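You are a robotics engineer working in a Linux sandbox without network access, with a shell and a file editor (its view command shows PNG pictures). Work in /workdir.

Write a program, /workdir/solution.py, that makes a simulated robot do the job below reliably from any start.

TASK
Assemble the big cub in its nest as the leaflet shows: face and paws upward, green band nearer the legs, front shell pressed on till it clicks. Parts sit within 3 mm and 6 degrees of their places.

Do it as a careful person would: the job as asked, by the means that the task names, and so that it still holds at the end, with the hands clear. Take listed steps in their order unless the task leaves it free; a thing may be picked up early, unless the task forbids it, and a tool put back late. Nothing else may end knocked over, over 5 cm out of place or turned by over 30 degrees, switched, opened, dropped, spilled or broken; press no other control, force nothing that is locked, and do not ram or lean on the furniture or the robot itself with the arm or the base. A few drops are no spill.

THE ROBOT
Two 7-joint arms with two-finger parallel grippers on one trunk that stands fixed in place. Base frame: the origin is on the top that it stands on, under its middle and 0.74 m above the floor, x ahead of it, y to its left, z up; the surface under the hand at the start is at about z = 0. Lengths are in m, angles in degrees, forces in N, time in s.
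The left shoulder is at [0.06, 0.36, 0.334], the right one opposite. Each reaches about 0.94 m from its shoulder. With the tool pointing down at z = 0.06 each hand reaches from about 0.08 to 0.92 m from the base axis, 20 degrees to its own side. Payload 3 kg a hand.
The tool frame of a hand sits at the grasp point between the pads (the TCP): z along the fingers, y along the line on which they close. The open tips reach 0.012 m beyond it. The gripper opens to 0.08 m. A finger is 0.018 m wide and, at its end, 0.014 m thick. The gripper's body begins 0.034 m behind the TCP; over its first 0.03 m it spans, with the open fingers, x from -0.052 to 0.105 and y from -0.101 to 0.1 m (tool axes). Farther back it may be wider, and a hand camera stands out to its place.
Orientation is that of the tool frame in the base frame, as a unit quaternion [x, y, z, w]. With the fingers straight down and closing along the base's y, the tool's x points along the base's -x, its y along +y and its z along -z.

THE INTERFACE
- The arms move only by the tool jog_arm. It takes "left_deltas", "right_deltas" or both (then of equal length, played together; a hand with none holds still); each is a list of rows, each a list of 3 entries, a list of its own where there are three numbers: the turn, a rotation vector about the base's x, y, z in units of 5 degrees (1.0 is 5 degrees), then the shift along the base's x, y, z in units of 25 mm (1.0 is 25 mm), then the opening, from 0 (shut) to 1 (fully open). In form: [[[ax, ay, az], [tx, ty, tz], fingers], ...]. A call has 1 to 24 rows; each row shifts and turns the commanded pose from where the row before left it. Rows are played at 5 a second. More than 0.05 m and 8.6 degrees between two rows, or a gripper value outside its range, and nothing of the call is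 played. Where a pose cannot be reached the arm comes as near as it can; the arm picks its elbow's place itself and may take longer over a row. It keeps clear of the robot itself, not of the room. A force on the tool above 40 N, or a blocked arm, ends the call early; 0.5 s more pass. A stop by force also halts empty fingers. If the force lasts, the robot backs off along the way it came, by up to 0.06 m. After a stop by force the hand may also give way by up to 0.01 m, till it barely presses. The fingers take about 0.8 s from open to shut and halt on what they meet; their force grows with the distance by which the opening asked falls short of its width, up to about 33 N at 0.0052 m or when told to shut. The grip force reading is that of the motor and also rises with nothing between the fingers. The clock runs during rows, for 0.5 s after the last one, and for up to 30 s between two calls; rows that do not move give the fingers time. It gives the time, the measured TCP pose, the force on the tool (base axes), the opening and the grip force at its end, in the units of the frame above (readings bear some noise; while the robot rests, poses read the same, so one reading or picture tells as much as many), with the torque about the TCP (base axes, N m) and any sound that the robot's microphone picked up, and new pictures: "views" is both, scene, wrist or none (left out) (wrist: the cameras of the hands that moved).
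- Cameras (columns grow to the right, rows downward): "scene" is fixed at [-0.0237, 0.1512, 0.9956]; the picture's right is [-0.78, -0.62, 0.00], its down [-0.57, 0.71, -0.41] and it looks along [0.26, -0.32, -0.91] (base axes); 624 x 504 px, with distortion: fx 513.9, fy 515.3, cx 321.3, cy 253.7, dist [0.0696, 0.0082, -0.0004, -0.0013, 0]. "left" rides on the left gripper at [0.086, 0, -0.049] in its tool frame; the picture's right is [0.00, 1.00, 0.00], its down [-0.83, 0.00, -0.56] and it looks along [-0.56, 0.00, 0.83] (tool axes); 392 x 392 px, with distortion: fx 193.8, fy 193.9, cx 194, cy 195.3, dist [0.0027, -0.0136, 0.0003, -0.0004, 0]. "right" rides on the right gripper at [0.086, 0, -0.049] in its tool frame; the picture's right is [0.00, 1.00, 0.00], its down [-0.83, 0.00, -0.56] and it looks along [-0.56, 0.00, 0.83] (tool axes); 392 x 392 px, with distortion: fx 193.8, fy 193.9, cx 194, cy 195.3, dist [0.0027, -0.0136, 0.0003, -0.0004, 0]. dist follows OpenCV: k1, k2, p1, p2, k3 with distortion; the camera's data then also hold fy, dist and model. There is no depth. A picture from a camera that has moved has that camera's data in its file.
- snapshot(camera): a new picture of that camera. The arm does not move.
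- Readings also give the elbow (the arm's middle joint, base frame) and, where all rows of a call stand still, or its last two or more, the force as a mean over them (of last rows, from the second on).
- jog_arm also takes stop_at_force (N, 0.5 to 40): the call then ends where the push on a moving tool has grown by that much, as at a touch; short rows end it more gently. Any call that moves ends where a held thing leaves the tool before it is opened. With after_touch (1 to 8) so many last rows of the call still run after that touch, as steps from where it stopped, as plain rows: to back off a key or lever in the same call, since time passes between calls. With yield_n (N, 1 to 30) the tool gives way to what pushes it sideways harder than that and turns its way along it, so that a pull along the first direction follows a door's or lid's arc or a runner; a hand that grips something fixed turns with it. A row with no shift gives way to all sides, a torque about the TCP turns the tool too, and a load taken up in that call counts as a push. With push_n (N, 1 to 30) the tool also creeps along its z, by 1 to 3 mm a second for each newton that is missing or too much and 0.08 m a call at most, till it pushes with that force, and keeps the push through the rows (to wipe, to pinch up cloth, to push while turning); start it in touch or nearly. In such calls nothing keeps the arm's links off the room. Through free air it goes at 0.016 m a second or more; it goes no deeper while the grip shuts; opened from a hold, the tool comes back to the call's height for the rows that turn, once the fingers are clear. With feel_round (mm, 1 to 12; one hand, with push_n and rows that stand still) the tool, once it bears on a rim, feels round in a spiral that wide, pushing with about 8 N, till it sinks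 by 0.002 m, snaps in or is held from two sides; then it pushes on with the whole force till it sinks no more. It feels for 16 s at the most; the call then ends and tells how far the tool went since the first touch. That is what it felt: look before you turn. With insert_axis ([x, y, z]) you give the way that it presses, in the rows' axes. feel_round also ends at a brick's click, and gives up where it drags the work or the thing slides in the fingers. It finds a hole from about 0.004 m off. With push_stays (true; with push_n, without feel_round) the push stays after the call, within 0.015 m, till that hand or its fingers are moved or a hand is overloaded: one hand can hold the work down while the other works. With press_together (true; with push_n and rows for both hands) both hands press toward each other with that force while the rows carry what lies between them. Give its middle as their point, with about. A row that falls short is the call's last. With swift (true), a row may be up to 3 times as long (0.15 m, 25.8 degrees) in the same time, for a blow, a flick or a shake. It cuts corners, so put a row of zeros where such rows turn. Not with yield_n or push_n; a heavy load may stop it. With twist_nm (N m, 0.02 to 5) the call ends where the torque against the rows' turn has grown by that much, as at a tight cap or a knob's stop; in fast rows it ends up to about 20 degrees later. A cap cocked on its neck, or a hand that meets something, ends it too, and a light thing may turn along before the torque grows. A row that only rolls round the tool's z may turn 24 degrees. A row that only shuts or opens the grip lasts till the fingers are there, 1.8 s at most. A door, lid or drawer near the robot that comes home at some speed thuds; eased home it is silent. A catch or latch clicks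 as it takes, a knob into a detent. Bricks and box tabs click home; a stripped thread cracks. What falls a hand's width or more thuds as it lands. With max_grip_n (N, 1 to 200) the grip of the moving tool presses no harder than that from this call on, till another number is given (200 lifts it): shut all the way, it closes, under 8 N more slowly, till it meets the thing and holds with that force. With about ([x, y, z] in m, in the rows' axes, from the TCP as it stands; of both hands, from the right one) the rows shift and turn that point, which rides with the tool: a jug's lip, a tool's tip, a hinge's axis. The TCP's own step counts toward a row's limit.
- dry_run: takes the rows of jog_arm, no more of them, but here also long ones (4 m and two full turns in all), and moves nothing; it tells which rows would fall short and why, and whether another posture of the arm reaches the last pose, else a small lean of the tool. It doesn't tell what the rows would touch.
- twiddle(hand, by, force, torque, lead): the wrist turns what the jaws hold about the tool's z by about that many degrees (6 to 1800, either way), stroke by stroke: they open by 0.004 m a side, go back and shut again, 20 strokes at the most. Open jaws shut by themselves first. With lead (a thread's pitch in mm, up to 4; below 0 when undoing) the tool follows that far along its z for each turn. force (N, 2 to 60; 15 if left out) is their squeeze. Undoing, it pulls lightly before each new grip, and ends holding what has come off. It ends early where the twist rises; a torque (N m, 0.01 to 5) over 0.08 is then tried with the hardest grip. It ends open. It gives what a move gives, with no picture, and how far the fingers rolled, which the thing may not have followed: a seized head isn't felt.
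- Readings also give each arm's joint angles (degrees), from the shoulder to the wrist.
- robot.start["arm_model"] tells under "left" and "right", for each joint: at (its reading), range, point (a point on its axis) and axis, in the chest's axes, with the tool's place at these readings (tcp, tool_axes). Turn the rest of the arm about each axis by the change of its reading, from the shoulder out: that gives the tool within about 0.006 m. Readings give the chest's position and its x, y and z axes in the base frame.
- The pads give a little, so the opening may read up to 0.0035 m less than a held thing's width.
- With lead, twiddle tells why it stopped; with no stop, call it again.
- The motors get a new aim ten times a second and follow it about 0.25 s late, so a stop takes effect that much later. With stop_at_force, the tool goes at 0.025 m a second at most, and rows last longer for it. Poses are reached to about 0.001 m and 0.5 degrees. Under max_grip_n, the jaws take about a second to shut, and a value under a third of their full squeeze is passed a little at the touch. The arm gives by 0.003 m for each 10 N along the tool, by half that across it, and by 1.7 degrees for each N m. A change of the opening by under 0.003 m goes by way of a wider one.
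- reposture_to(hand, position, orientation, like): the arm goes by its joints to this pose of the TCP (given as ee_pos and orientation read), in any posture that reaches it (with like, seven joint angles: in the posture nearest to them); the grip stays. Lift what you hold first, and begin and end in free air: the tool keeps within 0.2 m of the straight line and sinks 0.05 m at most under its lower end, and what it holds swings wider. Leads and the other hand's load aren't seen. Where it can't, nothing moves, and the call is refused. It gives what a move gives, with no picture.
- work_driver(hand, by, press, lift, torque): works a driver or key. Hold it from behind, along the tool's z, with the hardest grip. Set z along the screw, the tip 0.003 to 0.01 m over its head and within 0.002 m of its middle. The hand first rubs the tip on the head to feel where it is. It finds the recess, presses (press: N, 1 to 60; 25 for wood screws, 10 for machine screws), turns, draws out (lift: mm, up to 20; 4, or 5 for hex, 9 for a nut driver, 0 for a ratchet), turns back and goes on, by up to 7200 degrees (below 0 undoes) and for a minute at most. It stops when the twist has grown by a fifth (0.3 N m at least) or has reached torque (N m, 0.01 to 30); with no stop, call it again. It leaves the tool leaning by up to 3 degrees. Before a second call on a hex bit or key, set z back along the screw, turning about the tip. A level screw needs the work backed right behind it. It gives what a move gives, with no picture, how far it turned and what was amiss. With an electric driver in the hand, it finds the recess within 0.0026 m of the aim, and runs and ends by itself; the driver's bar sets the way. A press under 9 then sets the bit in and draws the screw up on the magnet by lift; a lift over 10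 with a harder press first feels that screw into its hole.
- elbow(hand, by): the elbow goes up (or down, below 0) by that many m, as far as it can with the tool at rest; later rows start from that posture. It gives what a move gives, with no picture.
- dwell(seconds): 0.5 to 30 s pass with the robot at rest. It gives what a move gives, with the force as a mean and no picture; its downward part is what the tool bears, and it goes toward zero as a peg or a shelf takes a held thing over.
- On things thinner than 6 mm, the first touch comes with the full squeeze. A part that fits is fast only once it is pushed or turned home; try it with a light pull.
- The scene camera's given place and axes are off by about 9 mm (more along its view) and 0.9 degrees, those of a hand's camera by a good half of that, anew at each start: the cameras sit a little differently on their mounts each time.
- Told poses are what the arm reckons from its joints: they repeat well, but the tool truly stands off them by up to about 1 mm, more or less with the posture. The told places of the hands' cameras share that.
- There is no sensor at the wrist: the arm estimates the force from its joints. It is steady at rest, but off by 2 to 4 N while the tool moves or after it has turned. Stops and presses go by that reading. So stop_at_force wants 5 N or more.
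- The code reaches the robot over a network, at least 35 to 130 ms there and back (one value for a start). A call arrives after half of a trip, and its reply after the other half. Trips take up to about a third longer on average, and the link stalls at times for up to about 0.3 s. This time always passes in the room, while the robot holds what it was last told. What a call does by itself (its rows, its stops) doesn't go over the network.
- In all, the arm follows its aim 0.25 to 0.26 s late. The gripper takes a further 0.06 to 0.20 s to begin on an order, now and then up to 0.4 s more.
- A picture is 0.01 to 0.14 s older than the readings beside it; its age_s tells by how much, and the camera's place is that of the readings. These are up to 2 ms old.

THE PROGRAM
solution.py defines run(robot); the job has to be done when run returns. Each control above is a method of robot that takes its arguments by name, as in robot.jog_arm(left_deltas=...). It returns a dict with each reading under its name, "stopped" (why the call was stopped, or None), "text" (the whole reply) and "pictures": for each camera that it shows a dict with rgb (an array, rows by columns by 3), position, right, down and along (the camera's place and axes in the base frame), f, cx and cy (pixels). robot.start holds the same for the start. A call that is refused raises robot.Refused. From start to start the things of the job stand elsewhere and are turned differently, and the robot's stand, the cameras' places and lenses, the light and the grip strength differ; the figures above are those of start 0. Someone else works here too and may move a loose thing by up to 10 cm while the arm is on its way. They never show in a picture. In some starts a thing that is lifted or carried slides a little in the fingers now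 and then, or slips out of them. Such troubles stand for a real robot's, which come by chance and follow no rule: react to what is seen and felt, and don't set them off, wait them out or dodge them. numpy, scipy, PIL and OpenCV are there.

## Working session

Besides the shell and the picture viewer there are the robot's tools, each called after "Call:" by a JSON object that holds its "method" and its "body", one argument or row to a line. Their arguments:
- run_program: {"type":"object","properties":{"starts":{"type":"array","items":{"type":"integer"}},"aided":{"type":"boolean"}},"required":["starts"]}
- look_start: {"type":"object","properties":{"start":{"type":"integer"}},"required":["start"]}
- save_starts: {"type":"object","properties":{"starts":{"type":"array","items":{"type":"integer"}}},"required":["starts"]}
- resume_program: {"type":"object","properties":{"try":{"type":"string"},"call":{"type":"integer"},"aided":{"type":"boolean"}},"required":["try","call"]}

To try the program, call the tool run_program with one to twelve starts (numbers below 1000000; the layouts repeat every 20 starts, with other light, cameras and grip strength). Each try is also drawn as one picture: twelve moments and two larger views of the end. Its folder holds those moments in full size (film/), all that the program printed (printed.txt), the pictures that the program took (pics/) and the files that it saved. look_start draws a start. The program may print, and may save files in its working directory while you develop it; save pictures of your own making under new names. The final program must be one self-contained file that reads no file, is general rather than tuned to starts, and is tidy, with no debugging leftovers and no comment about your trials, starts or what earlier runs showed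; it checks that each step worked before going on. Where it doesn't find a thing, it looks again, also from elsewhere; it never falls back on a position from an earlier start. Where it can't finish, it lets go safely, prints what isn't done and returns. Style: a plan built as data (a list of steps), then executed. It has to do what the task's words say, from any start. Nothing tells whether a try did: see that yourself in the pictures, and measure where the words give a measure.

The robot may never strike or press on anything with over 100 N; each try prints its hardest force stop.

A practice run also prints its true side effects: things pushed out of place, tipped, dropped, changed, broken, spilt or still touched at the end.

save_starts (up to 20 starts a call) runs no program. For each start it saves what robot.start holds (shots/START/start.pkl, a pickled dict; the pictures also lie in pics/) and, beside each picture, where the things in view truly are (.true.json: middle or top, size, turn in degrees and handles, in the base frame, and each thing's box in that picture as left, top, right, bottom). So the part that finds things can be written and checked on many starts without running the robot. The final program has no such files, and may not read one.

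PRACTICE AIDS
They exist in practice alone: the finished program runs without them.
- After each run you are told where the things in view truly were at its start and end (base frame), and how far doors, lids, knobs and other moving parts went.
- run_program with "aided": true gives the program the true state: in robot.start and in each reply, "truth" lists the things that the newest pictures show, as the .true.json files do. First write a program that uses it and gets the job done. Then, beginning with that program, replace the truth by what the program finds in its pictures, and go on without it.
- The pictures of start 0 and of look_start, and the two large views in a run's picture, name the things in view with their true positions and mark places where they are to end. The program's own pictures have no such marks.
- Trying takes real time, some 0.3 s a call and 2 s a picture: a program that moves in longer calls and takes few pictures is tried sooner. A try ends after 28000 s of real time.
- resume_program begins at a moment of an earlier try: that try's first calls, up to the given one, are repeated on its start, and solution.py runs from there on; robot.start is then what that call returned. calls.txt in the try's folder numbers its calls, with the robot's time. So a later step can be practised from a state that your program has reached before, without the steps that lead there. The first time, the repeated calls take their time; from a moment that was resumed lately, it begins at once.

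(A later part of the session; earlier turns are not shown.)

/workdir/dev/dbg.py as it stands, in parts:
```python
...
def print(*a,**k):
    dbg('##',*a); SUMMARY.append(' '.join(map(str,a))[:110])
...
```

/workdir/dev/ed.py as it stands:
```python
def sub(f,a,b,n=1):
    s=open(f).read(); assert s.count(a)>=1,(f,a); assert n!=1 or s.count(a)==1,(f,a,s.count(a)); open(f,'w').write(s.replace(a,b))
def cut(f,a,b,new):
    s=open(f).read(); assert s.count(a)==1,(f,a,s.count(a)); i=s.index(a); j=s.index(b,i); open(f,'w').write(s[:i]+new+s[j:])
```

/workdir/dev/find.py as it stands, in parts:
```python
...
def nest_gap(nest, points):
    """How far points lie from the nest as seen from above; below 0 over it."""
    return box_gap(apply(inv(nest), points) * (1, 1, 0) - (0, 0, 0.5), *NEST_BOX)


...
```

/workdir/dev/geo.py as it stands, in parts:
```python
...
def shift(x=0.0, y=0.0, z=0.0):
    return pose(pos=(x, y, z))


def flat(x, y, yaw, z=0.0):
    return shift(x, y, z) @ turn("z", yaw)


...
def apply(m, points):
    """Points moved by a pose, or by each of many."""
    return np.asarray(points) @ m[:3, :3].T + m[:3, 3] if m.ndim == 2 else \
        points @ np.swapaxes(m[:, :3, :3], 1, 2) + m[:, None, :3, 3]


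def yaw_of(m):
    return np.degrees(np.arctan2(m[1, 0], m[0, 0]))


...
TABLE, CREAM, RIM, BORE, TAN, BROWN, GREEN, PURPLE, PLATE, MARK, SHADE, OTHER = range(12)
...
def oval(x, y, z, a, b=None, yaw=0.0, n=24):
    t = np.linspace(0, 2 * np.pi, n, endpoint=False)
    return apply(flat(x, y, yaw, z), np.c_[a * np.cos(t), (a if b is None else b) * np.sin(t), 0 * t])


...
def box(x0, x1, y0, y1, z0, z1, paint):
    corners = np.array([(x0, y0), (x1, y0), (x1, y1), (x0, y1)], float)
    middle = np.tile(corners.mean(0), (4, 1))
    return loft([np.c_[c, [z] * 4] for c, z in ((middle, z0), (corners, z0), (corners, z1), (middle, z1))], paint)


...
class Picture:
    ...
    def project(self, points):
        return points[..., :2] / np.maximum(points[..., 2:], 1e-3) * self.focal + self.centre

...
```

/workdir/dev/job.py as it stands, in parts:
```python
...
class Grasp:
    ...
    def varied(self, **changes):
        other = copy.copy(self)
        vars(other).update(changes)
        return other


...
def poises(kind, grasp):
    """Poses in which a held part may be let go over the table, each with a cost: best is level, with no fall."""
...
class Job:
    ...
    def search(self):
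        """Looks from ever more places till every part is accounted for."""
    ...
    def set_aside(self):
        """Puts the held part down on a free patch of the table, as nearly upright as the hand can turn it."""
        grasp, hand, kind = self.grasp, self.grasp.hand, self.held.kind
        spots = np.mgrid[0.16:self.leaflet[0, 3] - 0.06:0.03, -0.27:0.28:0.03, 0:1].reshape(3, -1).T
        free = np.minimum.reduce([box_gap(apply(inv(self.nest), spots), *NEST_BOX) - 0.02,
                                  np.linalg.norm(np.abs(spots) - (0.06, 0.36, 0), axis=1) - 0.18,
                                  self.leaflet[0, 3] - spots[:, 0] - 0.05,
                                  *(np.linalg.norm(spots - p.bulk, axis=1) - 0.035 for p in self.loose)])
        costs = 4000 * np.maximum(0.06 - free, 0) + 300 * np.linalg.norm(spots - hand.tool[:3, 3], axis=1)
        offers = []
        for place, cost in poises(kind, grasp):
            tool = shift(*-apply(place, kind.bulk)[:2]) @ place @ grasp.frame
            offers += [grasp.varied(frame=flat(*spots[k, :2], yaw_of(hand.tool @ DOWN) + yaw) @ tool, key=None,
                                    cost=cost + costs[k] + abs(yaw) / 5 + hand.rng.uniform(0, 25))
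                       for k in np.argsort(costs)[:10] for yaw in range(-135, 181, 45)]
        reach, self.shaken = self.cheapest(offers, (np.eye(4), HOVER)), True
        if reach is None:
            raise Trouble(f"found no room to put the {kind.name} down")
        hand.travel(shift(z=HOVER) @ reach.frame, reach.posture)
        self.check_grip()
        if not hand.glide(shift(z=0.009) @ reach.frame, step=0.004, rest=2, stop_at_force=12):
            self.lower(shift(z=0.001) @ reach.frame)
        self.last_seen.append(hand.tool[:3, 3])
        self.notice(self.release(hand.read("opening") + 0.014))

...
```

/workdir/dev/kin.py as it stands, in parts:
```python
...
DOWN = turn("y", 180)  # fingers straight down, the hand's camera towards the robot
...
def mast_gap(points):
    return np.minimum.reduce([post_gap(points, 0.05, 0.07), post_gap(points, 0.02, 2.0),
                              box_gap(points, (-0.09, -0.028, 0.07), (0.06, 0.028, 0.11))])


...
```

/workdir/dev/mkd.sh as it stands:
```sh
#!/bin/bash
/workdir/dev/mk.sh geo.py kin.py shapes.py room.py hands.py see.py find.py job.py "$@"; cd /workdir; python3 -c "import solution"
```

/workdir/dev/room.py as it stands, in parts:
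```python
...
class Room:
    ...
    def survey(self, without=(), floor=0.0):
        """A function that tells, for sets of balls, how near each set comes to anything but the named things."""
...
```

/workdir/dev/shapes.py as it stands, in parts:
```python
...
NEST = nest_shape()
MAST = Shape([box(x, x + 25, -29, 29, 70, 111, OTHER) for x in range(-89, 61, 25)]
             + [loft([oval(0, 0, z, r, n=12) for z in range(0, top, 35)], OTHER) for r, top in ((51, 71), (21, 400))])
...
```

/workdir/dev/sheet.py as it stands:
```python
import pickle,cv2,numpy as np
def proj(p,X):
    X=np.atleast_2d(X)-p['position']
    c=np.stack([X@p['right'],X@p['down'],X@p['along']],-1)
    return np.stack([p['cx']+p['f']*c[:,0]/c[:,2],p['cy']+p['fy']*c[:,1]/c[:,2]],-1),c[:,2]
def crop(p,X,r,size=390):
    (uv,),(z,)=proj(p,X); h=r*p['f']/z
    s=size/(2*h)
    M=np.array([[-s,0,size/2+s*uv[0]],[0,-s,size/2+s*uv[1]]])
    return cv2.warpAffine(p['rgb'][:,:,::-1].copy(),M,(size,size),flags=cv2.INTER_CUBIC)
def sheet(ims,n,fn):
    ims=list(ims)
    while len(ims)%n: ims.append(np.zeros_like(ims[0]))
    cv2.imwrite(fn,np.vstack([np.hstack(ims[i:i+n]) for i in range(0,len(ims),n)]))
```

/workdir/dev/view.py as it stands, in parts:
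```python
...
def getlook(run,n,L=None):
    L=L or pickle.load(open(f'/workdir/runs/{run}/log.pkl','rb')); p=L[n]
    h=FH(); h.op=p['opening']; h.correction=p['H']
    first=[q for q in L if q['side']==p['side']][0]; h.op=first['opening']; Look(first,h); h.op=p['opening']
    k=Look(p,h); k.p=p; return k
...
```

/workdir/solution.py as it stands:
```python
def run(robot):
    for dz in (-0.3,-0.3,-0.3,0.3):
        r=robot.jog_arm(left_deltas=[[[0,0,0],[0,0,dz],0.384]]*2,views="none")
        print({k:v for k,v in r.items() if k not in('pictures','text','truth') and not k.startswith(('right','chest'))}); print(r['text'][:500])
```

View /tmp/v.png

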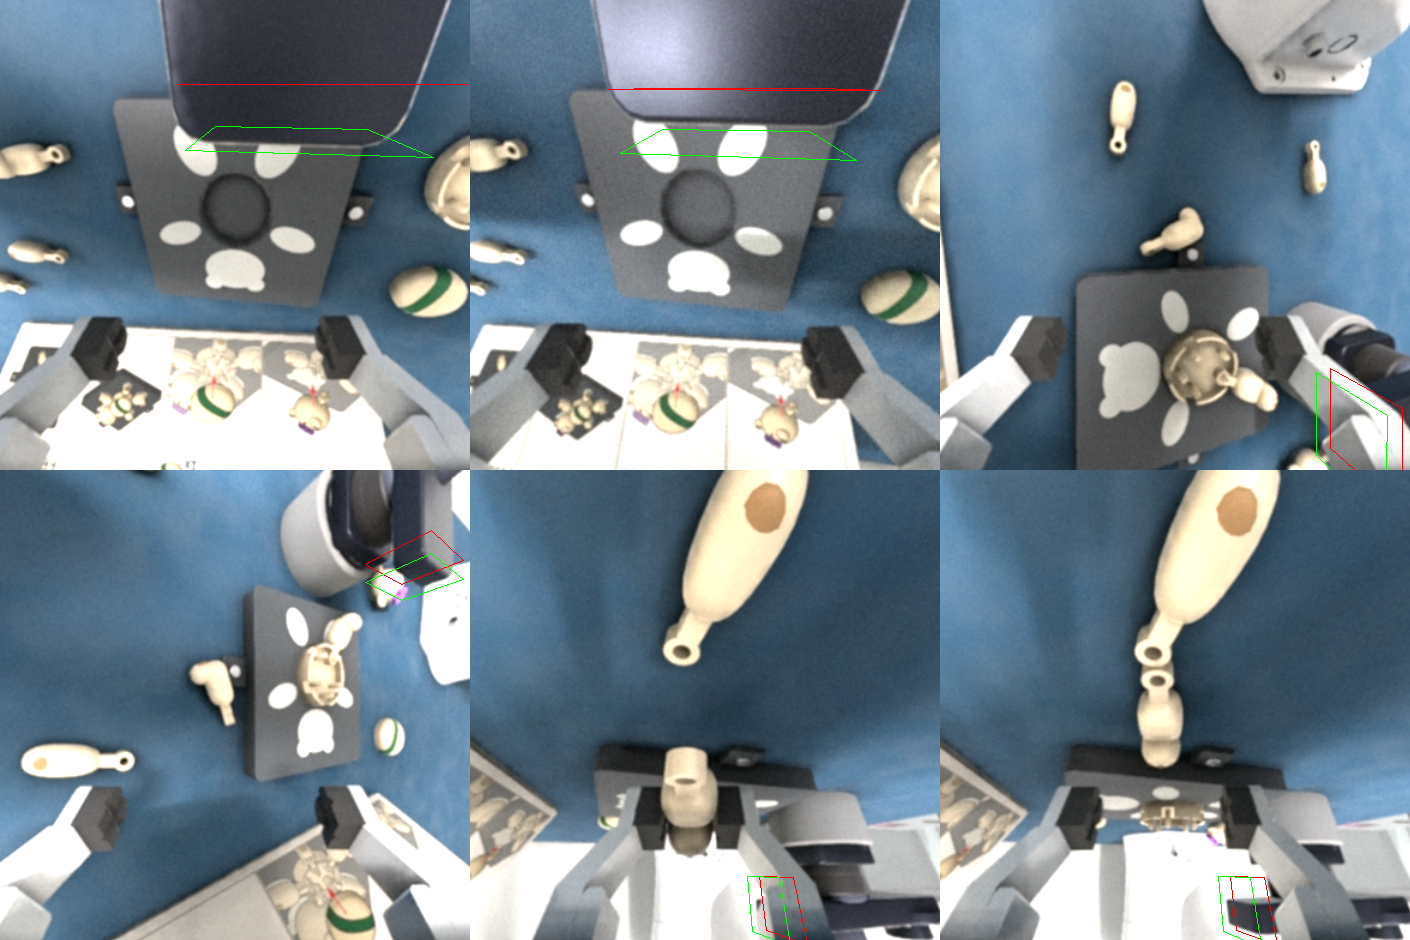

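```bash
cd /workdir/dev; python3 - <<'E'
from ed import *
sub('kin.py','(0.06, 0.028, 0.11))','(0.072, 0.028, 0.111))')
sub('shapes.py','box(x, x + 25, -29, 29, 70, 111, OTHER) for x in range(-89, 61, 25)','box(x, x + 20, -29, 29, 80, 112, OTHER) for x in range(-86, 74, 20)')
cut('job.py','''        spots = np.mgrid[0.16''','''        reach, self.shaken''','''        spots = np.mgrid[0.1:self.leaflet[0, 3] - 0.06:0.03, -0.27:0.28:0.03, 0:1].reshape(3, -1).T
        free = np.minimum.reduce([nest_gap(self.nest, spots) - 0.02, self.leaflet[0, 3] - spots[:, 0] - 0.05,
                                  np.linalg.norm(np.abs(spots) - (0.06, 0.36, 0), axis=1) - 0.18, spots[:, 0] - 0.1,
                                  *(np.linalg.norm(spots - p.bulk, axis=1) - 0.035 for p in self.loose)])
        costs = 4000 * np.maximum(0.06 - free, 0) + 300 * np.linalg.norm(spots - hand.tool[:3, 3], axis=1)
        offers, gap = [], self.room.survey(floor=-1)
        for place, cost in poises(kind, grasp):
            tool = shift(*-apply(place, kind.bulk)[:2]) @ place @ grasp.frame
            offers += [grasp.varied(frame=flat(*spots[k, :2], yaw_of(hand.tool @ DOWN) + yaw) @ tool, key=None,
                                    cost=cost + costs[k] + abs(yaw) / 5 + hand.rng.uniform(0, 25))
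                       for k in np.argsort(costs)[:12] for yaw in range(-135, 181, 45)]
        gaps = gap(apply(np.array([offer.frame for offer in offers]), hand.load), 0 * hand.load[:, 0])
        offers = [offer.varied(cost=offer.cost + 5000 * max(0.02 - room, 0))
                  for offer, room in zip(offers, gaps) if room > 0.004]
''')
E
python3 t10.py 15 16 17 5 2>&1 | tail; ./mkd.sh dbg.py
```

```text
15: bs r-2,0,180,-10 94 | ll l30,0,180,30 197 | rl l24,0,0,-10 24 ASIDE [ 243 -288] | la l30,0,0,10 104 | ra l30,0,180,-10 136 | hh r33,0,0,30 114 | fs r-3,0,180,0 64 |  4
16: hh l33,0,0,-10 88 |  6
17: la l30,0,0,-10 63 | ra l30,40,0,-10 182 ASIDE [121  27] | hh l33,-40,0,50 192 ASIDE [ 99 222] |  10
5: bs r-2,0,0,40 87 | la l30,-20,0,20 104 ASIDE [ 218 -236] | ra l30,0,180,50 163 ASIDE [ 84 -23] | hh l33,20,180,50 193 ASIDE [193 378] |  12
```

Call:
{"method": "run_program", "body": {
  "starts": [2,4,9,10,11,12,13,19,15,35],
  "aided": true
}}

```text
start 2: the program ran to its end; ended at 583 s after 319 calls; force stops 0; side effects: none; picture: runs/029_start2/film.png
truly, at the start (base frame, m): back shell middle [0.155, 0.099, 0.014], turned -65.0 degrees; big cub arm middle [0.223, -0.103, 0.009], turned 90.0 degrees; big cub arm middle [0.142, -0.016, 0.009], turned 113.0 degrees; big cub leg middle [0.36, -0.156, 0.014], turned 169.0 degrees; big cub leg middle [0.253, -0.251, 0.014], turned -128.0 degrees; front shell middle [0.379, 0.121, 0.009], turned 2.0 degrees; big cub leaflet middle [0.548, -0.095, 0.133], turned -83.0 degrees; top plate middle [0.345, -0.495, 0.007], turned -87.0 degrees
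truly, at the end (base frame, m): back shell middle [0.29, -0.02, 0.024], turned -89.0 degrees; big cub arm middle [0.307, -0.053, 0.027], turned -160.0 degrees; big cub arm middle [0.307, 0.014, 0.027], turned -21.0 degrees; big cub leg middle [0.255, 0.0, 0.032], turned 60.0 degrees; big cub leg middle [0.255, -0.04, 0.032], turned 120.0 degrees; big cub head middle [0.335, -0.02, 0.036], turned -90.0 degrees; front shell middle [0.29, -0.02, 0.039], turned -89.0 degrees
set aside arm 2 | the arm is not in the fingers | the cub is assembled | yaws 1 1 -1 -0 -0 -1 1 cpu 176

start 4: the program ran to its end; ended at 617 s after 346 calls; force stops 0; side effects: none; picture: runs/029_start4/film.png
truly, at the start (base frame, m): back shell middle [0.153, 0.162, 0.014], turned -81.0 degrees; big cub arm middle [0.152, -0.167, 0.009], turned 26.0 degrees; big cub arm middle [0.318, -0.062, 0.009], turned 67.0 degrees; big cub leg middle [0.308, -0.125, 0.014], turned 65.0 degrees; big cub leg middle [0.238, -0.125, 0.014], turned -89.0 degrees; big cub head middle [0.111, 0.012, 0.018], turned 156.0 degrees; front shell middle [0.319, 0.201, 0.009], turned -114.0 degrees; big cub leaflet middle [0.487, 0.09, 0.133], turned -91.0 degrees
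truly, at the end (base frame, m): back shell middle [0.24, 0.031, 0.024], turned -91.0 degrees; big cub arm middle [0.257, 0.064, 0.027], turned -22.0 degrees; big cub arm middle [0.257, -0.003, 0.027], turned -160.0 degrees; big cub leg middle [0.205, 0.011, 0.032], turned 118.0 degrees; big cub leg middle [0.206, 0.052, 0.032], turned 60.0 degrees; big cub head middle [0.285, 0.03, 0.036], turned -92.0 degrees; front shell middle [0.24, 0.031, 0.039], turned -91.0 degrees
the back shell is not as it was last seen | set aside arm 2 | set aside head 0 | the left leg is turned by 5.9 degrees | the cub is assembled | yaws -0 -1 -2 -1 1 -1 -0 cpu 207

start 9: the program ran to its end; ended at 596 s after 314 calls; force stops 0; side effects: none; picture: runs/029_start9/film.png
truly, at the start (base frame, m): back shell middle [0.265, 0.204, 0.014], turned -78.0 degrees; big cub arm middle [0.406, 0.01, 0.009], turned -139.0 degrees; big cub arm middle [0.394, -0.098, 0.009], turned 93.0 degrees; big cub leg middle [0.237, -0.058, 0.014], turned -148.0 degrees; big cub leg middle [0.315, -0.062, 0.014], turned -52.0 degrees; big cub head middle [0.181, 0.189, 0.018], turned 164.0 degrees; front shell middle [0.354, 0.222, 0.009], turned -104.0 degrees; big cub leaflet middle [0.575, 0.107, 0.133], turned -91.0 degrees; top plate middle [0.345, -0.395, 0.007], turned -87.0 degrees
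truly, at the end (base frame, m): back shell middle [0.29, 0.081, 0.024], turned -90.0 degrees; big cub arm middle [0.306, 0.114, 0.027], turned -19.0 degrees; big cub arm middle [0.306, 0.047, 0.027], turned -160.0 degrees; big cub leg middle [0.256, 0.06, 0.032], turned 121.0 degrees; big cub leg middle [0.256, 0.101, 0.032], turned 61.0 degrees; big cub head middle [0.335, 0.08, 0.036], turned -91.0 degrees; front shell middle [0.29, 0.081, 0.039], turned -90.0 degrees
the back shell does not line up with its seat | the right arm is turned by 3.9 degrees | the head is turned by 4.4 degrees | the cub is assembled | yaws -0 1 -0 2 -0 -0 -0 cpu 238

start 10: the program ran to its end; ended at 400 s after 206 calls; force stops 0; side effects: none; picture: runs/029_start10/film.png
truly, at the start (base frame, m): back shell middle [0.281, 0.166, 0.014], turned -88.0 degrees; big cub arm middle [0.243, -0.173, 0.009], turned 98.0 degrees; big cub arm middle [0.113, -0.06, 0.009], turned 5.0 degrees; big cub leg middle [0.414, -0.191, 0.014], turned 11.0 degrees; big cub leg middle [0.354, -0.252, 0.014], turned 110.0 degrees; big cub head middle [0.364, 0.2, 0.018], turned 83.0 degrees; front shell middle [0.403, 0.113, 0.009], turned 102.0 degrees; big cub leaflet middle [0.575, 0.022, 0.133], turned -84.0 degrees; top plate middle [0.345, -0.495, 0.007], turned -87.0 degrees
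truly, at the end (base frame, m): back shell middle [0.29, -0.02, 0.024], turned -89.0 degrees; big cub arm middle [0.306, 0.013, 0.027], turned -20.0 degrees; big cub arm middle [0.066, -0.008, 0.009], turned 5.0 degrees; big cub leg middle [0.256, 0.0, 0.032], turned 60.0 degrees; big cub leg middle [0.256, -0.041, 0.032], turned 120.0 degrees; big cub head middle [0.364, 0.2, 0.018], turned 83.0 degrees; front shell middle [0.403, 0.113, 0.009], turned 102.0 degrees
the arm is not as it was last seen | found no arm that a hand can take | found no arm that a hand can take | found no arm that a hand can take | found no arm that a hand can take | found no arm that a hand can take | found no arm that a hand can take | found no arm that a hand can take | found no arm that a hand can take | found no arm that a hand can take | found no arm that a hand can take | found no arm that a hand can take | found no arm that a hand can take | found no arm that a hand can take | found no arm that a hand can take | found no arm that a hand can take | found no arm that a hand can take | found no arm that a hand can take | found no arm that a hand can take | found no arm that a hand can take | not done: fit right arm, fit head, true up, fit front shell, press home, true up, stand clear | yaws 1 -1 0 0 cpu 222

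start 11: the program ran to its end; ended at 534 s after 295 calls; force stops 0; side effects: none; picture: runs/029_start11/film.png
truly, at the start (base frame, m): back shell middle [0.225, 0.265, 0.014], turned -74.0 degrees; big cub arm middle [0.17, -0.072, 0.009], turned -32.0 degrees; big cub arm middle [0.388, -0.241, 0.009], turned 12.0 degrees; big cub leg middle [0.399, -0.008, 0.014], turned 15.0 degrees; big cub leg middle [0.413, -0.147, 0.014], turned 147.0 degrees; big cub head middle [0.366, 0.328, 0.018], turned -139.0 degrees; front shell middle [0.385, 0.23, 0.009], turned 55.0 degrees; big cub leaflet middle [0.557, 0.128, 0.133], turned -93.0 degrees
truly, at the end (base frame, m): back shell middle [0.291, 0.08, 0.024], turned -89.0 degrees; big cub arm middle [0.308, 0.047, 0.027], turned -159.0 degrees; big cub arm middle [0.307, 0.114, 0.027], turned -20.0 degrees; big cub leg middle [0.257, 0.059, 0.032], turned 121.0 degrees; big cub leg middle [0.256, 0.1, 0.032], turned 60.0 degrees; big cub head middle [0.336, 0.081, 0.036], turned -89.0 degrees; front shell middle [0.291, 0.08, 0.039], turned -89.0 degrees
set aside leg 0 | the left arm was stopped on its route | the arm is not as it was last seen | the cub is assembled | yaws 1 1 1 1 1 1 1 cpu 169

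start 12: the program ran to its end; ended at 561 s after 294 calls; force stops 0; side effects: none; picture: runs/029_start12/film.png
truly, at the start (base frame, m): back shell middle [0.15, 0.219, 0.014], turned 120.0 degrees; big cub arm middle [0.288, -0.169, 0.009], turned 104.0 degrees; big cub arm middle [0.4, 0.054, 0.009], turned -8.0 degrees; big cub leg middle [0.295, -0.005, 0.014], turned -14.0 degrees; big cub leg middle [0.395, -0.067, 0.014], turned 61.0 degrees; big cub head middle [0.336, 0.375, 0.018], turned 151.0 degrees; front shell middle [0.381, 0.276, 0.009], turned -73.0 degrees; big cub leaflet middle [0.562, 0.184, 0.133], turned -88.0 degrees
truly, at the end (base frame, m): back shell middle [0.291, 0.129, 0.024], turned -88.0 degrees; big cub arm middle [0.306, 0.163, 0.027], turned -19.0 degrees; big cub arm middle [0.307, 0.096, 0.027], turned -159.0 degrees; big cub leg middle [0.256, 0.15, 0.032], turned 59.0 degrees; big cub leg middle [0.256, 0.109, 0.032], turned 120.0 degrees; big cub head middle [0.336, 0.13, 0.036], turned -90.0 degrees; front shell middle [0.291, 0.129, 0.039], turned -88.0 degrees
set aside arm 2 | the cub is assembled | yaws 1 -1 -1 1 0 0 1 cpu 195

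start 13: the program ran to its end; ended at 659 s after 377 calls; force stops 0; side effects: none; picture: runs/029_start13/film.png
truly, at the start (base frame, m): back shell middle [0.124, 0.198, 0.014], turned -49.0 degrees; big cub arm middle [0.258, -0.236, 0.009], turned 74.0 degrees; big cub arm middle [0.359, -0.112, 0.009], turned 59.0 degrees; big cub leg middle [0.341, -0.056, 0.014], turned 105.0 degrees; big cub leg middle [0.192, -0.119, 0.014], turned -19.0 degrees; big cub head middle [0.108, 0.029, 0.018], turned -70.0 degrees; front shell middle [0.313, 0.243, 0.009], turned -28.0 degrees; big cub leaflet middle [0.525, -0.004, 0.133], turned -97.0 degrees; top plate middle [0.295, -0.395, 0.007], turned -87.0 degrees
truly, at the end (base frame, m): back shell middle [0.241, 0.08, 0.024], turned -90.0 degrees; big cub arm middle [0.257, 0.047, 0.027], turned -160.0 degrees; big cub arm middle [0.257, 0.114, 0.027], turned -19.0 degrees; big cub leg middle [0.206, 0.101, 0.032], turned 60.0 degrees; big cub leg middle [0.206, 0.06, 0.032], turned 120.0 degrees; big cub head middle [0.286, 0.08, 0.036], turned -90.0 degrees; front shell middle [0.241, 0.08, 0.039], turned -90.0 degrees
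the arm is not as it was last seen | the left arm was stopped on its route | the head is not as it was last seen | set aside head 1 | the cub is assembled | yaws 1 -0 -1 1 -0 -1 1 cpu 203

start 19: the program ran to its end; ended at 511 s after 276 calls; force stops 0; side effects: none; picture: runs/029_start19/film.png
truly, at the start (base frame, m): back shell middle [0.216, 0.264, 0.014], turned -46.0 degrees; big cub arm middle [0.381, -0.078, 0.009], turned -160.0 degrees; big cub arm middle [0.193, -0.175, 0.009], turned -146.0 degrees; big cub leg middle [0.3, -0.058, 0.014], turned 142.0 degrees; big cub leg middle [0.335, -0.151, 0.014], turned -86.0 degrees; big cub head middle [0.287, 0.361, 0.018], turned 176.0 degrees; front shell middle [0.381, 0.288, 0.009], turned -138.0 degrees; big cub leaflet middle [0.543, 0.127, 0.133], turned -89.0 degrees; top plate middle [0.345, -0.395, 0.007], turned -87.0 degrees
truly, at the end (base frame, m): back shell middle [0.29, 0.08, 0.024], turned -90.0 degrees; big cub arm middle [0.307, 0.114, 0.027], turned -20.0 degrees; big cub arm middle [0.306, 0.047, 0.027], turned -161.0 degrees; big cub leg middle [0.256, 0.061, 0.032], turned 120.0 degrees; big cub leg middle [0.255, 0.101, 0.032], turned 60.0 degrees; big cub head middle [0.335, 0.081, 0.036], turned -90.0 degrees; front shell middle [0.29, 0.08, 0.039], turned -90.0 degrees
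the cub is assembled | yaws -0 0 -1 0 -1 1 -0 cpu 176

start 15: the program ran to its end; ended at 3516 s after 1926 calls; force stops 0; side effects: none; picture: runs/029_start15/film.png
truly, at the start (base frame, m): back shell middle [0.112, 0.13, 0.014], turned -72.0 degrees; big cub arm middle [0.2, -0.213, 0.009], turned 172.0 degrees; big cub arm middle [0.0, -0.194, 0.009], turned 4.0 degrees; big cub leg middle [0.107, -0.171, 0.014], turned -170.0 degrees; big cub leg middle [0.246, -0.279, 0.014], turned 165.0 degrees; big cub head middle [0.007, 0.121, 0.018], turned -73.0 degrees; big cub leaflet middle [0.402, -0.082, 0.133], turned -85.0 degrees; top plate middle [0.195, -0.495, 0.007], turned -87.0 degrees
truly, at the end (base frame, m): back shell middle [0.139, -0.02, 0.024], turned -89.0 degrees; big cub arm middle [0.2, -0.213, 0.009], turned 172.0 degrees; big cub leg middle [0.17, -0.148, 0.014], turned 104.0 degrees; big cub leg middle [0.134, 0.142, 0.014], turned 23.0 degrees; big cub head middle [0.007, 0.121, 0.018], turned -73.0 degrees; front shell middle [0.214, 0.148, 0.009], turned -20.0 degrees
 see how the leg sits in the fingers | set aside leg 0 | set aside leg 0 | set aside leg 1 | set aside leg 0 | set aside leg 0 | set aside leg 0 | the right arm was stopped on its route | set aside leg 0 | set aside leg 1 | set aside leg 1 | set aside leg 1 | set aside leg 1 | the leg is not in the fingers | set aside leg 1 | set aside leg 0 | set aside leg 1 | set aside leg 0 | set aside leg 1 | set aside leg 1 | the left leg is still not in | set aside leg 1 | set aside leg 1 | set aside leg 0 | set aside leg 1 | set aside leg 0 | set aside leg 1 | set aside leg 0 | the left leg is still not in | set aside leg 0 | set aside leg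 0 | set aside leg 1 | set aside leg 1 | set aside leg 0 | set aside leg 1 | set aside leg 0 | the left leg is still not in | set aside leg 1 | not done: fit left leg, fit right leg, fit left arm, fit right arm, fit head, true up, fit front shell, press  | yaws 1 cpu 976

start 35: the program ran to its end; ended at 3649 s after 2000 calls; force stops 1, the hardest at 40 N; side effects: none; picture: runs/029_start35/film.png
truly, at the start (base frame, m): back shell middle [0.112, 0.13, 0.014], turned -72.0 degrees; big cub arm middle [0.2, -0.213, 0.009], turned 172.0 degrees; big cub arm middle [0.0, -0.194, 0.009], turned 4.0 degrees; big cub leg middle [0.107, -0.171, 0.014], turned -170.0 degrees; big cub leg middle [0.246, -0.279, 0.014], turned 165.0 degrees; big cub head middle [0.007, 0.121, 0.018], turned -73.0 degrees; front shell middle [0.214, 0.148, 0.009], turned -20.0 degrees; big cub leaflet middle [0.402, -0.082, 0.133], turned -85.0 degrees; trial mould leaflet middle [0.389, -0.72, 0.133], turned -90.0 degrees; top plate middle [0.195, -0.495, 0.007], turned -87.0 degrees
truly, at the end (base frame, m): back shell middle [0.14, -0.02, 0.024], turned -90.0 degrees; big cub arm middle [0.2, -0.213, 0.009], turned 172.0 degrees; big cub arm middle [0.0, -0.194, 0.009], turned 4.0 degrees; big cub leg middle [0.17, -0.146, 0.014], turned 109.0 degrees; front shell middle [0.214, 0.148, 0.009], turned -20.0 degrees
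e leg sits in the fingers | set aside leg 0 | cannot see how the leg sits in the fingers | set aside leg 0 | set aside leg 5 | set aside leg 3 | set aside leg 4 | cannot see how the leg sits in the fingers | set aside leg 0 | set aside leg 11 | cannot see how the leg sits in the fingers | set aside leg 0 | cannot see how the leg sits in the fingers | set aside leg 0 | set aside leg 0 | cannot see how the leg sits in the fingers | set aside leg 0 | cannot see how the leg sits in the fingers | set aside leg 0 | cannot see how the leg sits in the fingers | set aside leg 0 | studied [('leg', [161.0, -148.0, 10.0], 0)] | set aside leg 0 | set aside leg 0 | set aside leg 0 | set aside leg 0 | set aside leg 0 | set aside leg 0 | the left leg is still not in | set aside leg 0 | not done: fit left leg, fit right leg, fit left arm, fit right arm, fit head, true up, fit front shell, press  | yaws 0 cpu 1010
```

```bash
cd /workdir; grep  "##\|=== choose" runs/029_start15/out.txt | sed 's/  */ /g' | cut -c1-170 | head -50; grep -B14 -m2 "cannot see how" runs/029_start15/out.txt | sed 's/  */ /g' | cut -c1-150; grep "force on" runs/029_start35/out.txt | cut -c1-200
```

```text
 78.1 c55 === choose back shell [113.2 129.7 0. ] [17.3 0. 0. ] ('left', 'back shell', -2, 0, 180, -10) 89 0.0638 
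 181.2 c95 === choose left leg [ 104.9 -150.4 0. ] [-79.2 0. 0. ] ('left', 'leg', 30, 0, 180, 30) 191 0.0337 
 215.8 c115 ## cannot see how the leg sits in the fingers
 222.7 c116 ## set aside leg 0
 254.0 c134 === choose left leg [ 187.4 -164.5 -0. ] [154.3 0. 0. ] ('left', 'leg', 30, 0, 0, -30) 151 0.0337 
 277.2 c145 ## set aside leg 4
 313.5 c164 === choose left leg [ 189.5 -139.5 0. ] [-161. 0. 0.] ('left', 'leg', 30, 0, 0, -30) 160 0.0287 
 340.5 c181 ## cannot see how the leg sits in the fingers
 345.4 c182 ## set aside leg 0
 382.7 c202 === choose left leg [ 215.5 -166.1 0. ] [147.6 0. 0. ] ('right', 'leg', 30, 0, 0, -30) 163 0.0337 
 424.0 c225 ## cannot see how the leg sits in the fingers
 428.1 c226 ## set aside leg 0
 465.9 c247 === choose left leg [ 192.4 -141.6 0. ] [-162.2 0. 0. ] ('right', 'leg', 30, 0, 180, 30) 166 0.0337 
 483.5 c257 ## the leg is not in the fingers
 499.1 c266 === choose left leg [ 199.5 -151.4 8.6] [-161.5 -6. -99. ] ('left', 'leg', 'roll', -99, 0) 7 0.014 ASIDE
 540.4 c287 === choose left leg [ 197.4 -144.7 -0. ] [-167.1 0. 0. ] ('left', 'leg', 36, 0, 0, -30) 188 0.0337 
 563.8 c303 ## cannot see how the leg sits in the fingers
 568.3 c304 ## set aside leg 0
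 606.1 c324 === choose left leg [ 187. -165.2 0. ] [150.9 0. 0. ] ('left', 'leg', 36, 0, 180, 30) 213 0.0337 
 631.0 c338 ## cannot see how the leg sits in the fingers
 637.7 c339 ## set aside leg 0
 657.7 c354 === choose left leg [ 247.6 -165.4 -0. ] [152.9 0. 0. ] ('right', 'leg', 36, 0, 180, 30) 219 0.0337 
 699.8 c377 ## cannot see how the leg sits in the fingers
 707.5 c379 ## set aside leg 0
 728.3 c394 === choose left leg [ 220.3 -142.3 0. ] [-164.6 0. 0. ] ('left', 'leg', 30, 0, 180, 30) 232 0.0337 
 764.9 c414 ## cannot see how the leg sits in the fingers
 773.1 c416 ## set aside leg 0
 793.2 c430 === choose left leg [ 217.1 -165.6 -0. ] [149.8 0. 0. ] ('left', 'leg', 30, 0, 0, -30) 209 0.0337 
 825.9 c446 ## cannot see how the leg sits in the fingers
 832.3 c448 ## set aside leg 0
 864.3 c466 === choose left leg [ 189.4 -143.6 0. ] [-167. 0. 0.] ('right', 'leg', 36, 0, 0, -30) 202 0.0337 
 905.9 c490 ## cannot see how the leg sits in the fingers
 909.9 c491 ## set aside leg 0
 951.9 c512 === choose left leg [ 191.2 -142.8 0. ] [-165.2 0. 0. ] ('right', 'leg', 30, 0, 0, -30) 219 0.0337 
 987.5 c532 ## cannot see how the leg sits in the fingers
 991.9 c533 ## set aside leg 0
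1030.0 c553 === choose left leg [ 190.1 -142.9 0. ] [-164.3 0. 0. ] ('right', 'leg', 30, 0, 180, 30) 237 0.0337 
1059.0 c571 ## cannot see the nest
1067.8 c573 ## set aside leg 1
1298.2 c707 ## studied []
1327.1 c720 ## studied [('arm', [244.0, -287.0, 10.0], 173)]
1342.0 c724 === choose left leg [ 190.8 -142.8 0. ] [-165.9 0. 0. ] ('left', 'leg', 36, 0, 0, -30) 264 0.0337 
1360.8 c734 ## set aside leg 0
1390.1 c749 === choose left leg [ 250.9 -257.5 -0. ] [-104.5 0. 0. ] ('left', 'leg', 24, 0, 0, -10) 23 0.0337 ASIDE
1411.9 c759 ## set aside leg 0
1451.1 c780 === choose left leg [156. 135.1 0. ] [-149.6 0. 0. ] ('right', 'leg', 36, 0, 180, 30) 284 0.0337 
1503.0 c807 ## cannot see how the leg sits in the fingers
1509.2 c809 ## set aside leg 0
1538.6 c826 === choose left leg [157.7 133.4 0. ] [149.9 0. 0. ] ('left', 'leg', 36, 0, 0, -30) 281 0.0337 
1589.4 c850 ## cannot see how the leg sits in the fingers
 215.8 c115 fit gauge leg [124.8 -8.8 43.9] [155.7 0.4 -0.1] moved [-0.2 -2.9 0.3] [ 5.4 0.2 -0. ] m 0.31 seen 41
 215.8 c115 fit gauge leg [122.1 -13.8 43.9] [145.1 0.3 0. ] moved [-0.3 2.7 0.3] [-5.1 0.1 0.1] m 0.31 seen 41
 215.8 c115 fit gauge leg [124.1 -10.3 44.3] [151.8 1.8 -2.3] moved [-0.3 -1.2 0.7] [ 1.6 1.5 -2.1] m 0.32 seen 40
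 215.8 c115 fit gauge leg [125.2 -12.8 47.7] [149.9 4.8 0.5] moved [-2.4 0.3 4. ] [-0.4 4.6 0.6] m 0.11 seen 43
 215.8 c115 fit gauge leg [121.4 -11. 40.7] [149.4 -2.6 1. ] moved [ 1.7 0.7 -2.9] [-0.9 -2.8 1.2] m 0.26 seen 36
 215.8 c115 fit gauge leg [125.1 -7.1 43.3] [158.8 0.9 0.4] moved [ 0.5 -4.5 -0.3] [8.5 0.6 0.5] m 0.22 seen 41
 215.8 c115 fit gauge leg [121.7 -15.9 43.6] [140.7 -0.9 -2.3] moved [-0.9 4.8 0. ] [-9.6 -1.1 -2.2] m 0.48 seen 38
 215.8 c115 fit gauge leg [125.1 -12.8 47.7] [149.8 4.8 0.7] moved [-2.4 0.4 4.1] [-0.5 4.6 0.8] m 0.17 seen 44
 215.8 c115 fit gauge leg [121.9 -10.8 40.6] [149.6 -2.9 -0.9] moved [ 1.5 0.3 -3. ] [-0.7 -3.1 -0.8] m 0.30 seen 37
 215.8 c115 fit gauge leg [125. -12.7 46.9] [149.7 3.5 -0.1] moved [-2.3 0.3 3.3] [-0.6 3.3 0. ] m 0.09 seen 44
 215.8 c115 fit gauge leg [119.8 -10.4 38.3] [148.6 -4.8 1.2] moved [ 3.5 1.1 -5.3] [-1.7 -5. 1.4] m 0.32 seen 27
 215.8 c115 fit gauge leg [122.7 -11.1 44. ] [149.9 1.5 -0.4] moved [0.5 0.2 0.4] [-0.4 1.3 -0.3] m 0.18 seen 39
 215.8 c115 fit gauge leg [121.2 -10.6 40.8] [149.5 -2.3 0.1] moved [ 2.1 0.5 -2.8] [-0.8 -2.5 0.3] m 0.22 seen 39
 215.8 c115 grasp [27. 0. 17.8] [-179.9 30. -0. ] part [123.3 -11.3 43.6] [150.3 0.2 -0.1]
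 215.8 c115 ## cannot see how the leg sits in the fingers
--
 340.5 c181 fit gauge leg [122.2 -11.8 43.9] [148.5 -0.2 -1.1] moved [0. 0.9 0.4] [-1.8 -0.2 -1. ] m 0.27 seen 60
 340.5 c181 fit gauge leg [119.5 -15.9 44.3] [139.2 0.8 0.5] moved [0.3 5.8 0.8] [-11.1 0.9 0.5] m 0.37 seen 55
 340.5 c181 fit gauge leg [122.1 -11.6 43.6] [148.3 -1. -2.7] moved [0.2 0.8 0. ] [-2. -0.9 -2.6] m 0.30 seen 59
 340.5 c181 fit gauge leg [120.9 -13.3 47.3] [145.1 7.6 -0.8] moved [0.4 2.8 3.8] [-5.3 7.6 -0.7] m 0.45 seen 60
 340.5 c181 fit gauge leg [122.7 -10.6 41.3] [151. -4.7 -0.2] moved [ 0.1 -0.3 -2.3] [ 0.7 -4.7 -0.1] m 0.08 seen 29
 340.5 c181 fit gauge leg [122.6 -10.8 43.8] [149.5 -0.4 -4.3] moved [ 0.1 -0.2 0.3] [-0.8 -0.4 -4.2] m 0.29 seen 63
 340.5 c181 fit gauge leg [118.9 -14.9 44.5] [140.8 1.5 2.3] moved [1.4 5.3 1. ] [-9.5 1.5 2.4] m 0.40 seen 52
 340.5 c181 fit gauge leg [122.3 -11.7 46.2] [148.8 -1.5 -0.2] moved [-0.1 0.8 2.7] [-1.5 -1.4 -0.1] m 0.27 seen 38
 340.5 c181 fit gauge leg [119.1 -14.8 45. ] [141.4 2.6 1.8] moved [1.2 5.1 1.4] [-9. 2.7 1.9] m 0.40 seen 55
 340.5 c181 fit gauge leg [122.2 -11.5 43.5] [148.5 -1.2 -2.8] moved [ 0.2 0.7 -0. ] [-1.8 -1.1 -2.7] m 0.30 seen 59
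 340.5 c181 fit gauge leg [122.5 -10.3 40.4] [151.3 4.2 -0.9] moved [ 0.4 -0.5 -3.1] [ 1. 4.3 -0.8] m 0.27 seen 53
 340.5 c181 fit gauge leg [123.1 -8. 39.7] [154.7 -1.3 -4.9] moved [ 1.1 -2.8 -3.8] [ 4.4 -1.3 -4.8] m 0.21 seen 38
 340.5 c181 fit gauge leg [123.8 -9.1 38.6] [153.4 -0.3 -4.8] moved [ 0. -2.2 -5. ] [ 3. -0.2 -4.7] m 0.15 seen 44
 340.5 c181 grasp [27.6 0. 17.7] [ 0.3 -30.1 -0.2] part [122.7 -11. 43.5] [150.3 -0. -0.1]
 340.5 c181 ## cannot see how the leg sits in the fingers
1659.9 c893        rep l travel [285.1  86.9 116.5] [-110.6   12.9   -3.8] F [-0.3 -3.1  0.5] op 0.0796 [ 92  -2 -40 157 -18  36 -42] stopped (left hand): the force on the tool passed its limit at 40 
```

```bash
cd /workdir; grep -n "look .*line_up" runs/029_start15/out.txt | head -12 | tr '\n' ' ' | sed 's/  */ /g'; grep -B12 -A4 "force on" runs/029_start35/out.txt | sed 's/  */ /g' | cut -c1-170; cd dev; python3 - <<'E'
import pickle
L=pickle.load(open('/workdir/runs/029_start15/log.pkl','rb'))
ns=[i for i,p in enumerate(L) if 'line_up' in p['tag'] and p['held'][0]=='leg'][:3]
import subprocess; subprocess.run(['python3','view.py','029_start15',*[f'{n}r' for n in ns],*map(str,ns)])
E
```

```text
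100: 131.3 c77 look 13 deliver/line_up left 119: 139.0 c79 look 14 deliver/line_up left 138: 146.4 c81 look 15 deliver/line_up left 157: 153.8 c83 look 16 deliver/line_up left 232: 215.8 c115 look 23 deliver/line_up left 366: 340.5 c181 look 36 deliver/line_up left 453: 424.0 c225 look 43 deliver/line_up right 588: 563.8 c303 look 56 deliver/line_up left 666: 631.0 c338 look 63 deliver/line_up left 745: 693.6 c375 look 69 deliver/line_up right 765: 699.8 c377 look 70 deliver/line_up right 828: 757.0 c412 look 76 deliver/line_up left 1653.0 c888 rep l travel [252.2 77.5 81.8] [-71.3 28.7 6.9] F [-1.1 -4.6 -0.9] op 0.0796 [ 58 10 2 148 -16 50 1] 
1654.7 c889 rep l travel [291.4 112.1 116.2] [ 0.1 3.2 -0.3] F [ -2.7 -11.2 -1.8] op 0.0796 [ 50 -6 -3 166 6 22 42] 
1655.6 c890 jog l gaze [291.2 112. 116. ] [-0.1 3.2 -0.2] F [ -2.4 -11.2 -1.4] op 0.0796 
1655.6 c891 look 163 study/gaze left
1655.6 c891 fit inspect back shell [141.8 -18.9 10. ] [-1.6 0. 0. ] moved [0. 0. 0.] [0. 0. 0.] m 0.00 seen 0
1655.6 c891 fit inspect back shell [141.8 -18.9 10. ] [3.4 0. 0. ] moved [0. 0. 0.] [-0. 0. 0.] m 0.00 seen 0
1655.6 c891 fit inspect back shell [141.8 -18.9 10. ] [-6.6 0. 0. ] moved [ 0. -0. 0.] [0. 0. 0.] m 0.00 seen 0
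1655.6 c891 fit inspect back shell [141.8 -18.9 10. ] [8.4 0. 0. ] moved [0. 0. 0.] [-0. 0. 0.] m 0.00 seen 0
1655.6 c891 fit inspect back shell [141.8 -18.9 10. ] [-11.6 0. 0. ] moved [ 0. -0. 0.] [0. 0. 0.] m 0.00 seen 0
1655.6 c891 fit inspect back shell [141.8 -18.9 10. ] [13.4 0. 0. ] moved [0. 0. 0.] [-0. 0. 0.] m 0.00 seen 0
1655.6 c891 fit inspect back shell [141.8 -18.9 10. ] [-16.6 0. 0. ] moved [0. 0. 0.] [-0. 0. 0.] m 0.00 seen 0
1658.2 c892 rep l travel [278.8 92.1 136.5] [-70.6 0. 0. ] F [-0.6 -5.2 0.7] op 0.0796 [ 79 -12 -32 166 -15 25 -10] 
1659.9 c893 rep l travel [285.1 86.9 116.5] [-110.6 12.9 -3.8] F [-0.3 -3.1 0.5] op 0.0796 [ 92 -2 -40 157 -18 36 -42] stopped (left hand): the force on the tool passed i
1659.9 c893 ## the left arm was stopped on its route
1663.5 c894 rep l travel [281.7 70. 276.1] [10.3 0.1 0.2] F [-1.9 -8.9 -2.1] op 0.0796 [ 57 -28 -4 156 -3 53 65] 
1665.0 c895 rep l travel [267.5 40.8 236. ] [45.9 18.9 -4.5] F [ -1.8 -11. -2.2] op 0.0796 [ 55 -23 -3 161 28 38 78] 
1666.5 c896 rep l travel [287.9 61. 190.4] [93.1 27.4 6.5] F [ -2.4 -14.6 -1.9] op 0.0796 [ 54 -18 -2 166 58 24 91] 
```

View /tmp/v.png

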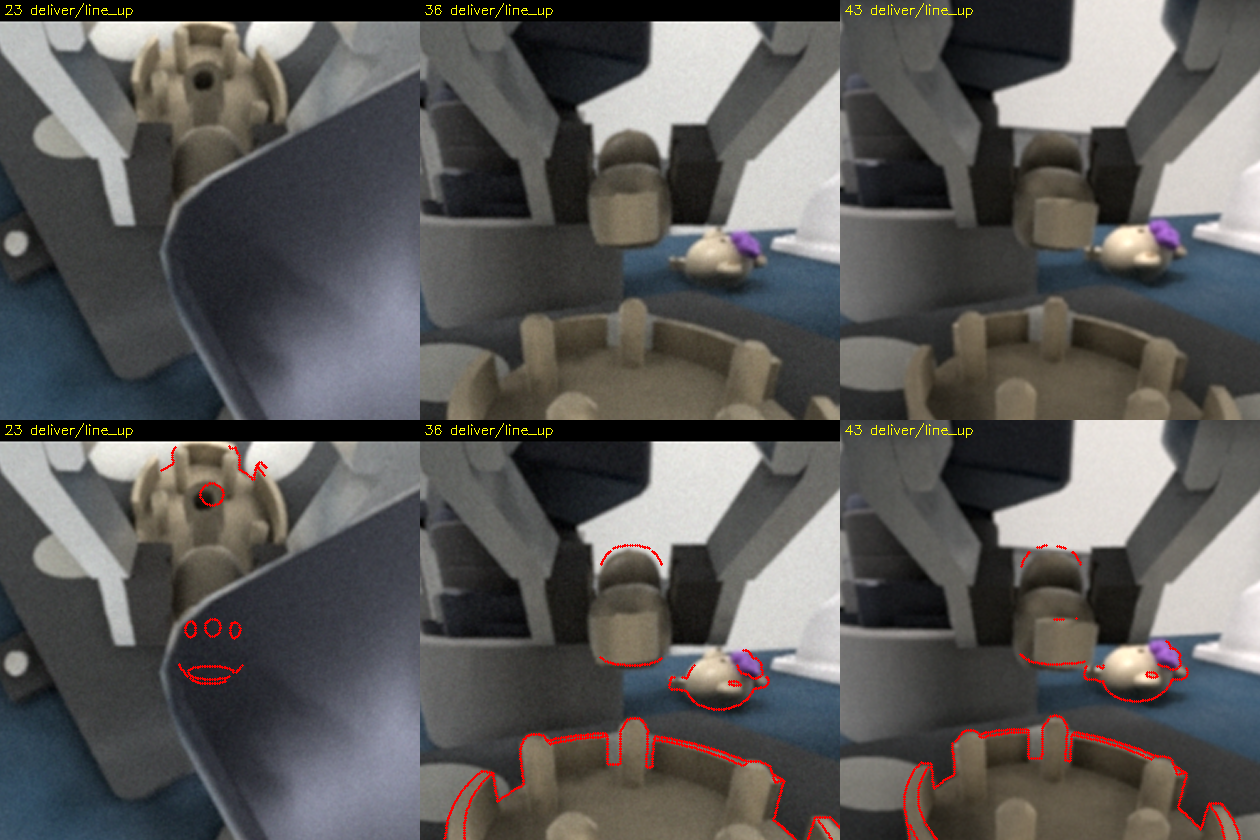

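```bash
cd /workdir; python3 - <<'E'
import re,glob,numpy as np
for f in sorted(glob.glob('runs/02[479]*/out.txt')):
    out=[]
    for l in open(f):
        m=re.search(r' rep ([lr]) \w+ \[(.*?)\] \[(.*?)\] F \[(.*?)\].*\[([-\d ]+)\]',l)
        if m:
            F=np.array(m.group(4).split(),float)
            if np.abs(F).max()>8.5: out.append((l.split()[0],m.group(1),np.array(m.group(2).split(),float).round().astype(int).tolist(),F.tolist(),list(map(int,m.group(5).split()))))
    if out: print(f,len(out)); [print('  ',*o) for o in out[:5]]
E
cd dev; cat > /tmp/m.py <<'E'
import sys; sys.path.insert(0,'/workdir/dev')
from view import *
from sheet import sheet
ims=[]
def ring(r,z): return oval(0,0,z,r,n=30)*MM
def rect(x0,x1,y,z): return np.array([(x0,-y,z),(x1,-y,z),(x1,y,z),(x0,y,z)])*MM
W=[ring(50,0),ring(50,42),rect(-32,32,30,58),ring(30,72),rect(0,72,27,86),rect(0,72,27,111)]
for run,n in (('029_start15',36),('029_start15',43),('027_start15',52),('027_start15',123),('027_start15',33),('027_start15',54)):
    k=getlook(run,n); s=3
    im=cv2.resize(np.clip(k.rgb[:,:,::-1]*1.6,0,255).astype(np.uint8),None,fx=s,fy=s,interpolation=cv2.INTER_CUBIC)
    for P,c in zip(W,[(0,0,255),(0,0,255),(0,255,0),(255,255,0),(0,255,255),(255,0,255)]):
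      cv2.polylines(im,[np.rint((k.project(apply(inv(k.eye),P))+0.5)*s).astype(np.int32)],True,c,1)
    u=np.clip(k.project(apply(inv(k.eye),(0.03,0,0.06)))*s,225,392*s-225).astype(int); ims.append(im[u[1]-225:u[1]+225,u[0]-225:u[0]+225][::-1,::-1].copy())
sheet(ims,3,'/tmp/v.png')
E
python3 /tmp/m.py
```

```text
runs/024_start0/out.txt 5
   183.6 l [300, -218, 155] [-4.5, -10.3, -2.0] [75, 26, -8, 110, 5, 44, -142]
   185.2 l [359, -276, 50] [-4.8, -10.1, -3.0] [64, 49, 1, 88, -1, 43, -177]
   227.2 l [300, 360, 500] [7.0, 11.0, 0.4] [0, -57, 0, 140, 0, 97, 0]
   415.8 l [342, -20, 65] [4.9, 10.1, 0.1] [52, 20, 0, 137, 16, 30, 38]
   516.6 l [247, -41, 68] [-6.4, -14.6, -3.6] [62, 15, 2, 148, -3, 17, -91]
runs/024_start3/out.txt 1
   252.8 l [308, 70, 59] [9.6, 7.0, -11.3] [61, 12, -9, 157, 19, 13, 104]
runs/029_start35/out.txt 39
   1098.5 l [206, -149, 160] [-0.4, -8.6, -1.3] [68, 16, 0, 124, 29, 53, 48]
   1105.8 l [300, 360, 500] [-1.8, -9.0, -0.3] [1, -57, 0, 139, 0, 97, 0]
   1438.3 l [349, 129, 430] [-2.7, -9.6, -0.3] [24, -36, 13, 137, 4, 78, 29]
   1439.9 l [300, 360, 500] [-1.8, -10.0, -1.3] [0, -57, 0, 139, 0, 97, 0]
   1473.3 l [240, 120, 331] [-0.8, -9.2, -0.9] [26, -41, 18, 153, 21, 80, 32]
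```

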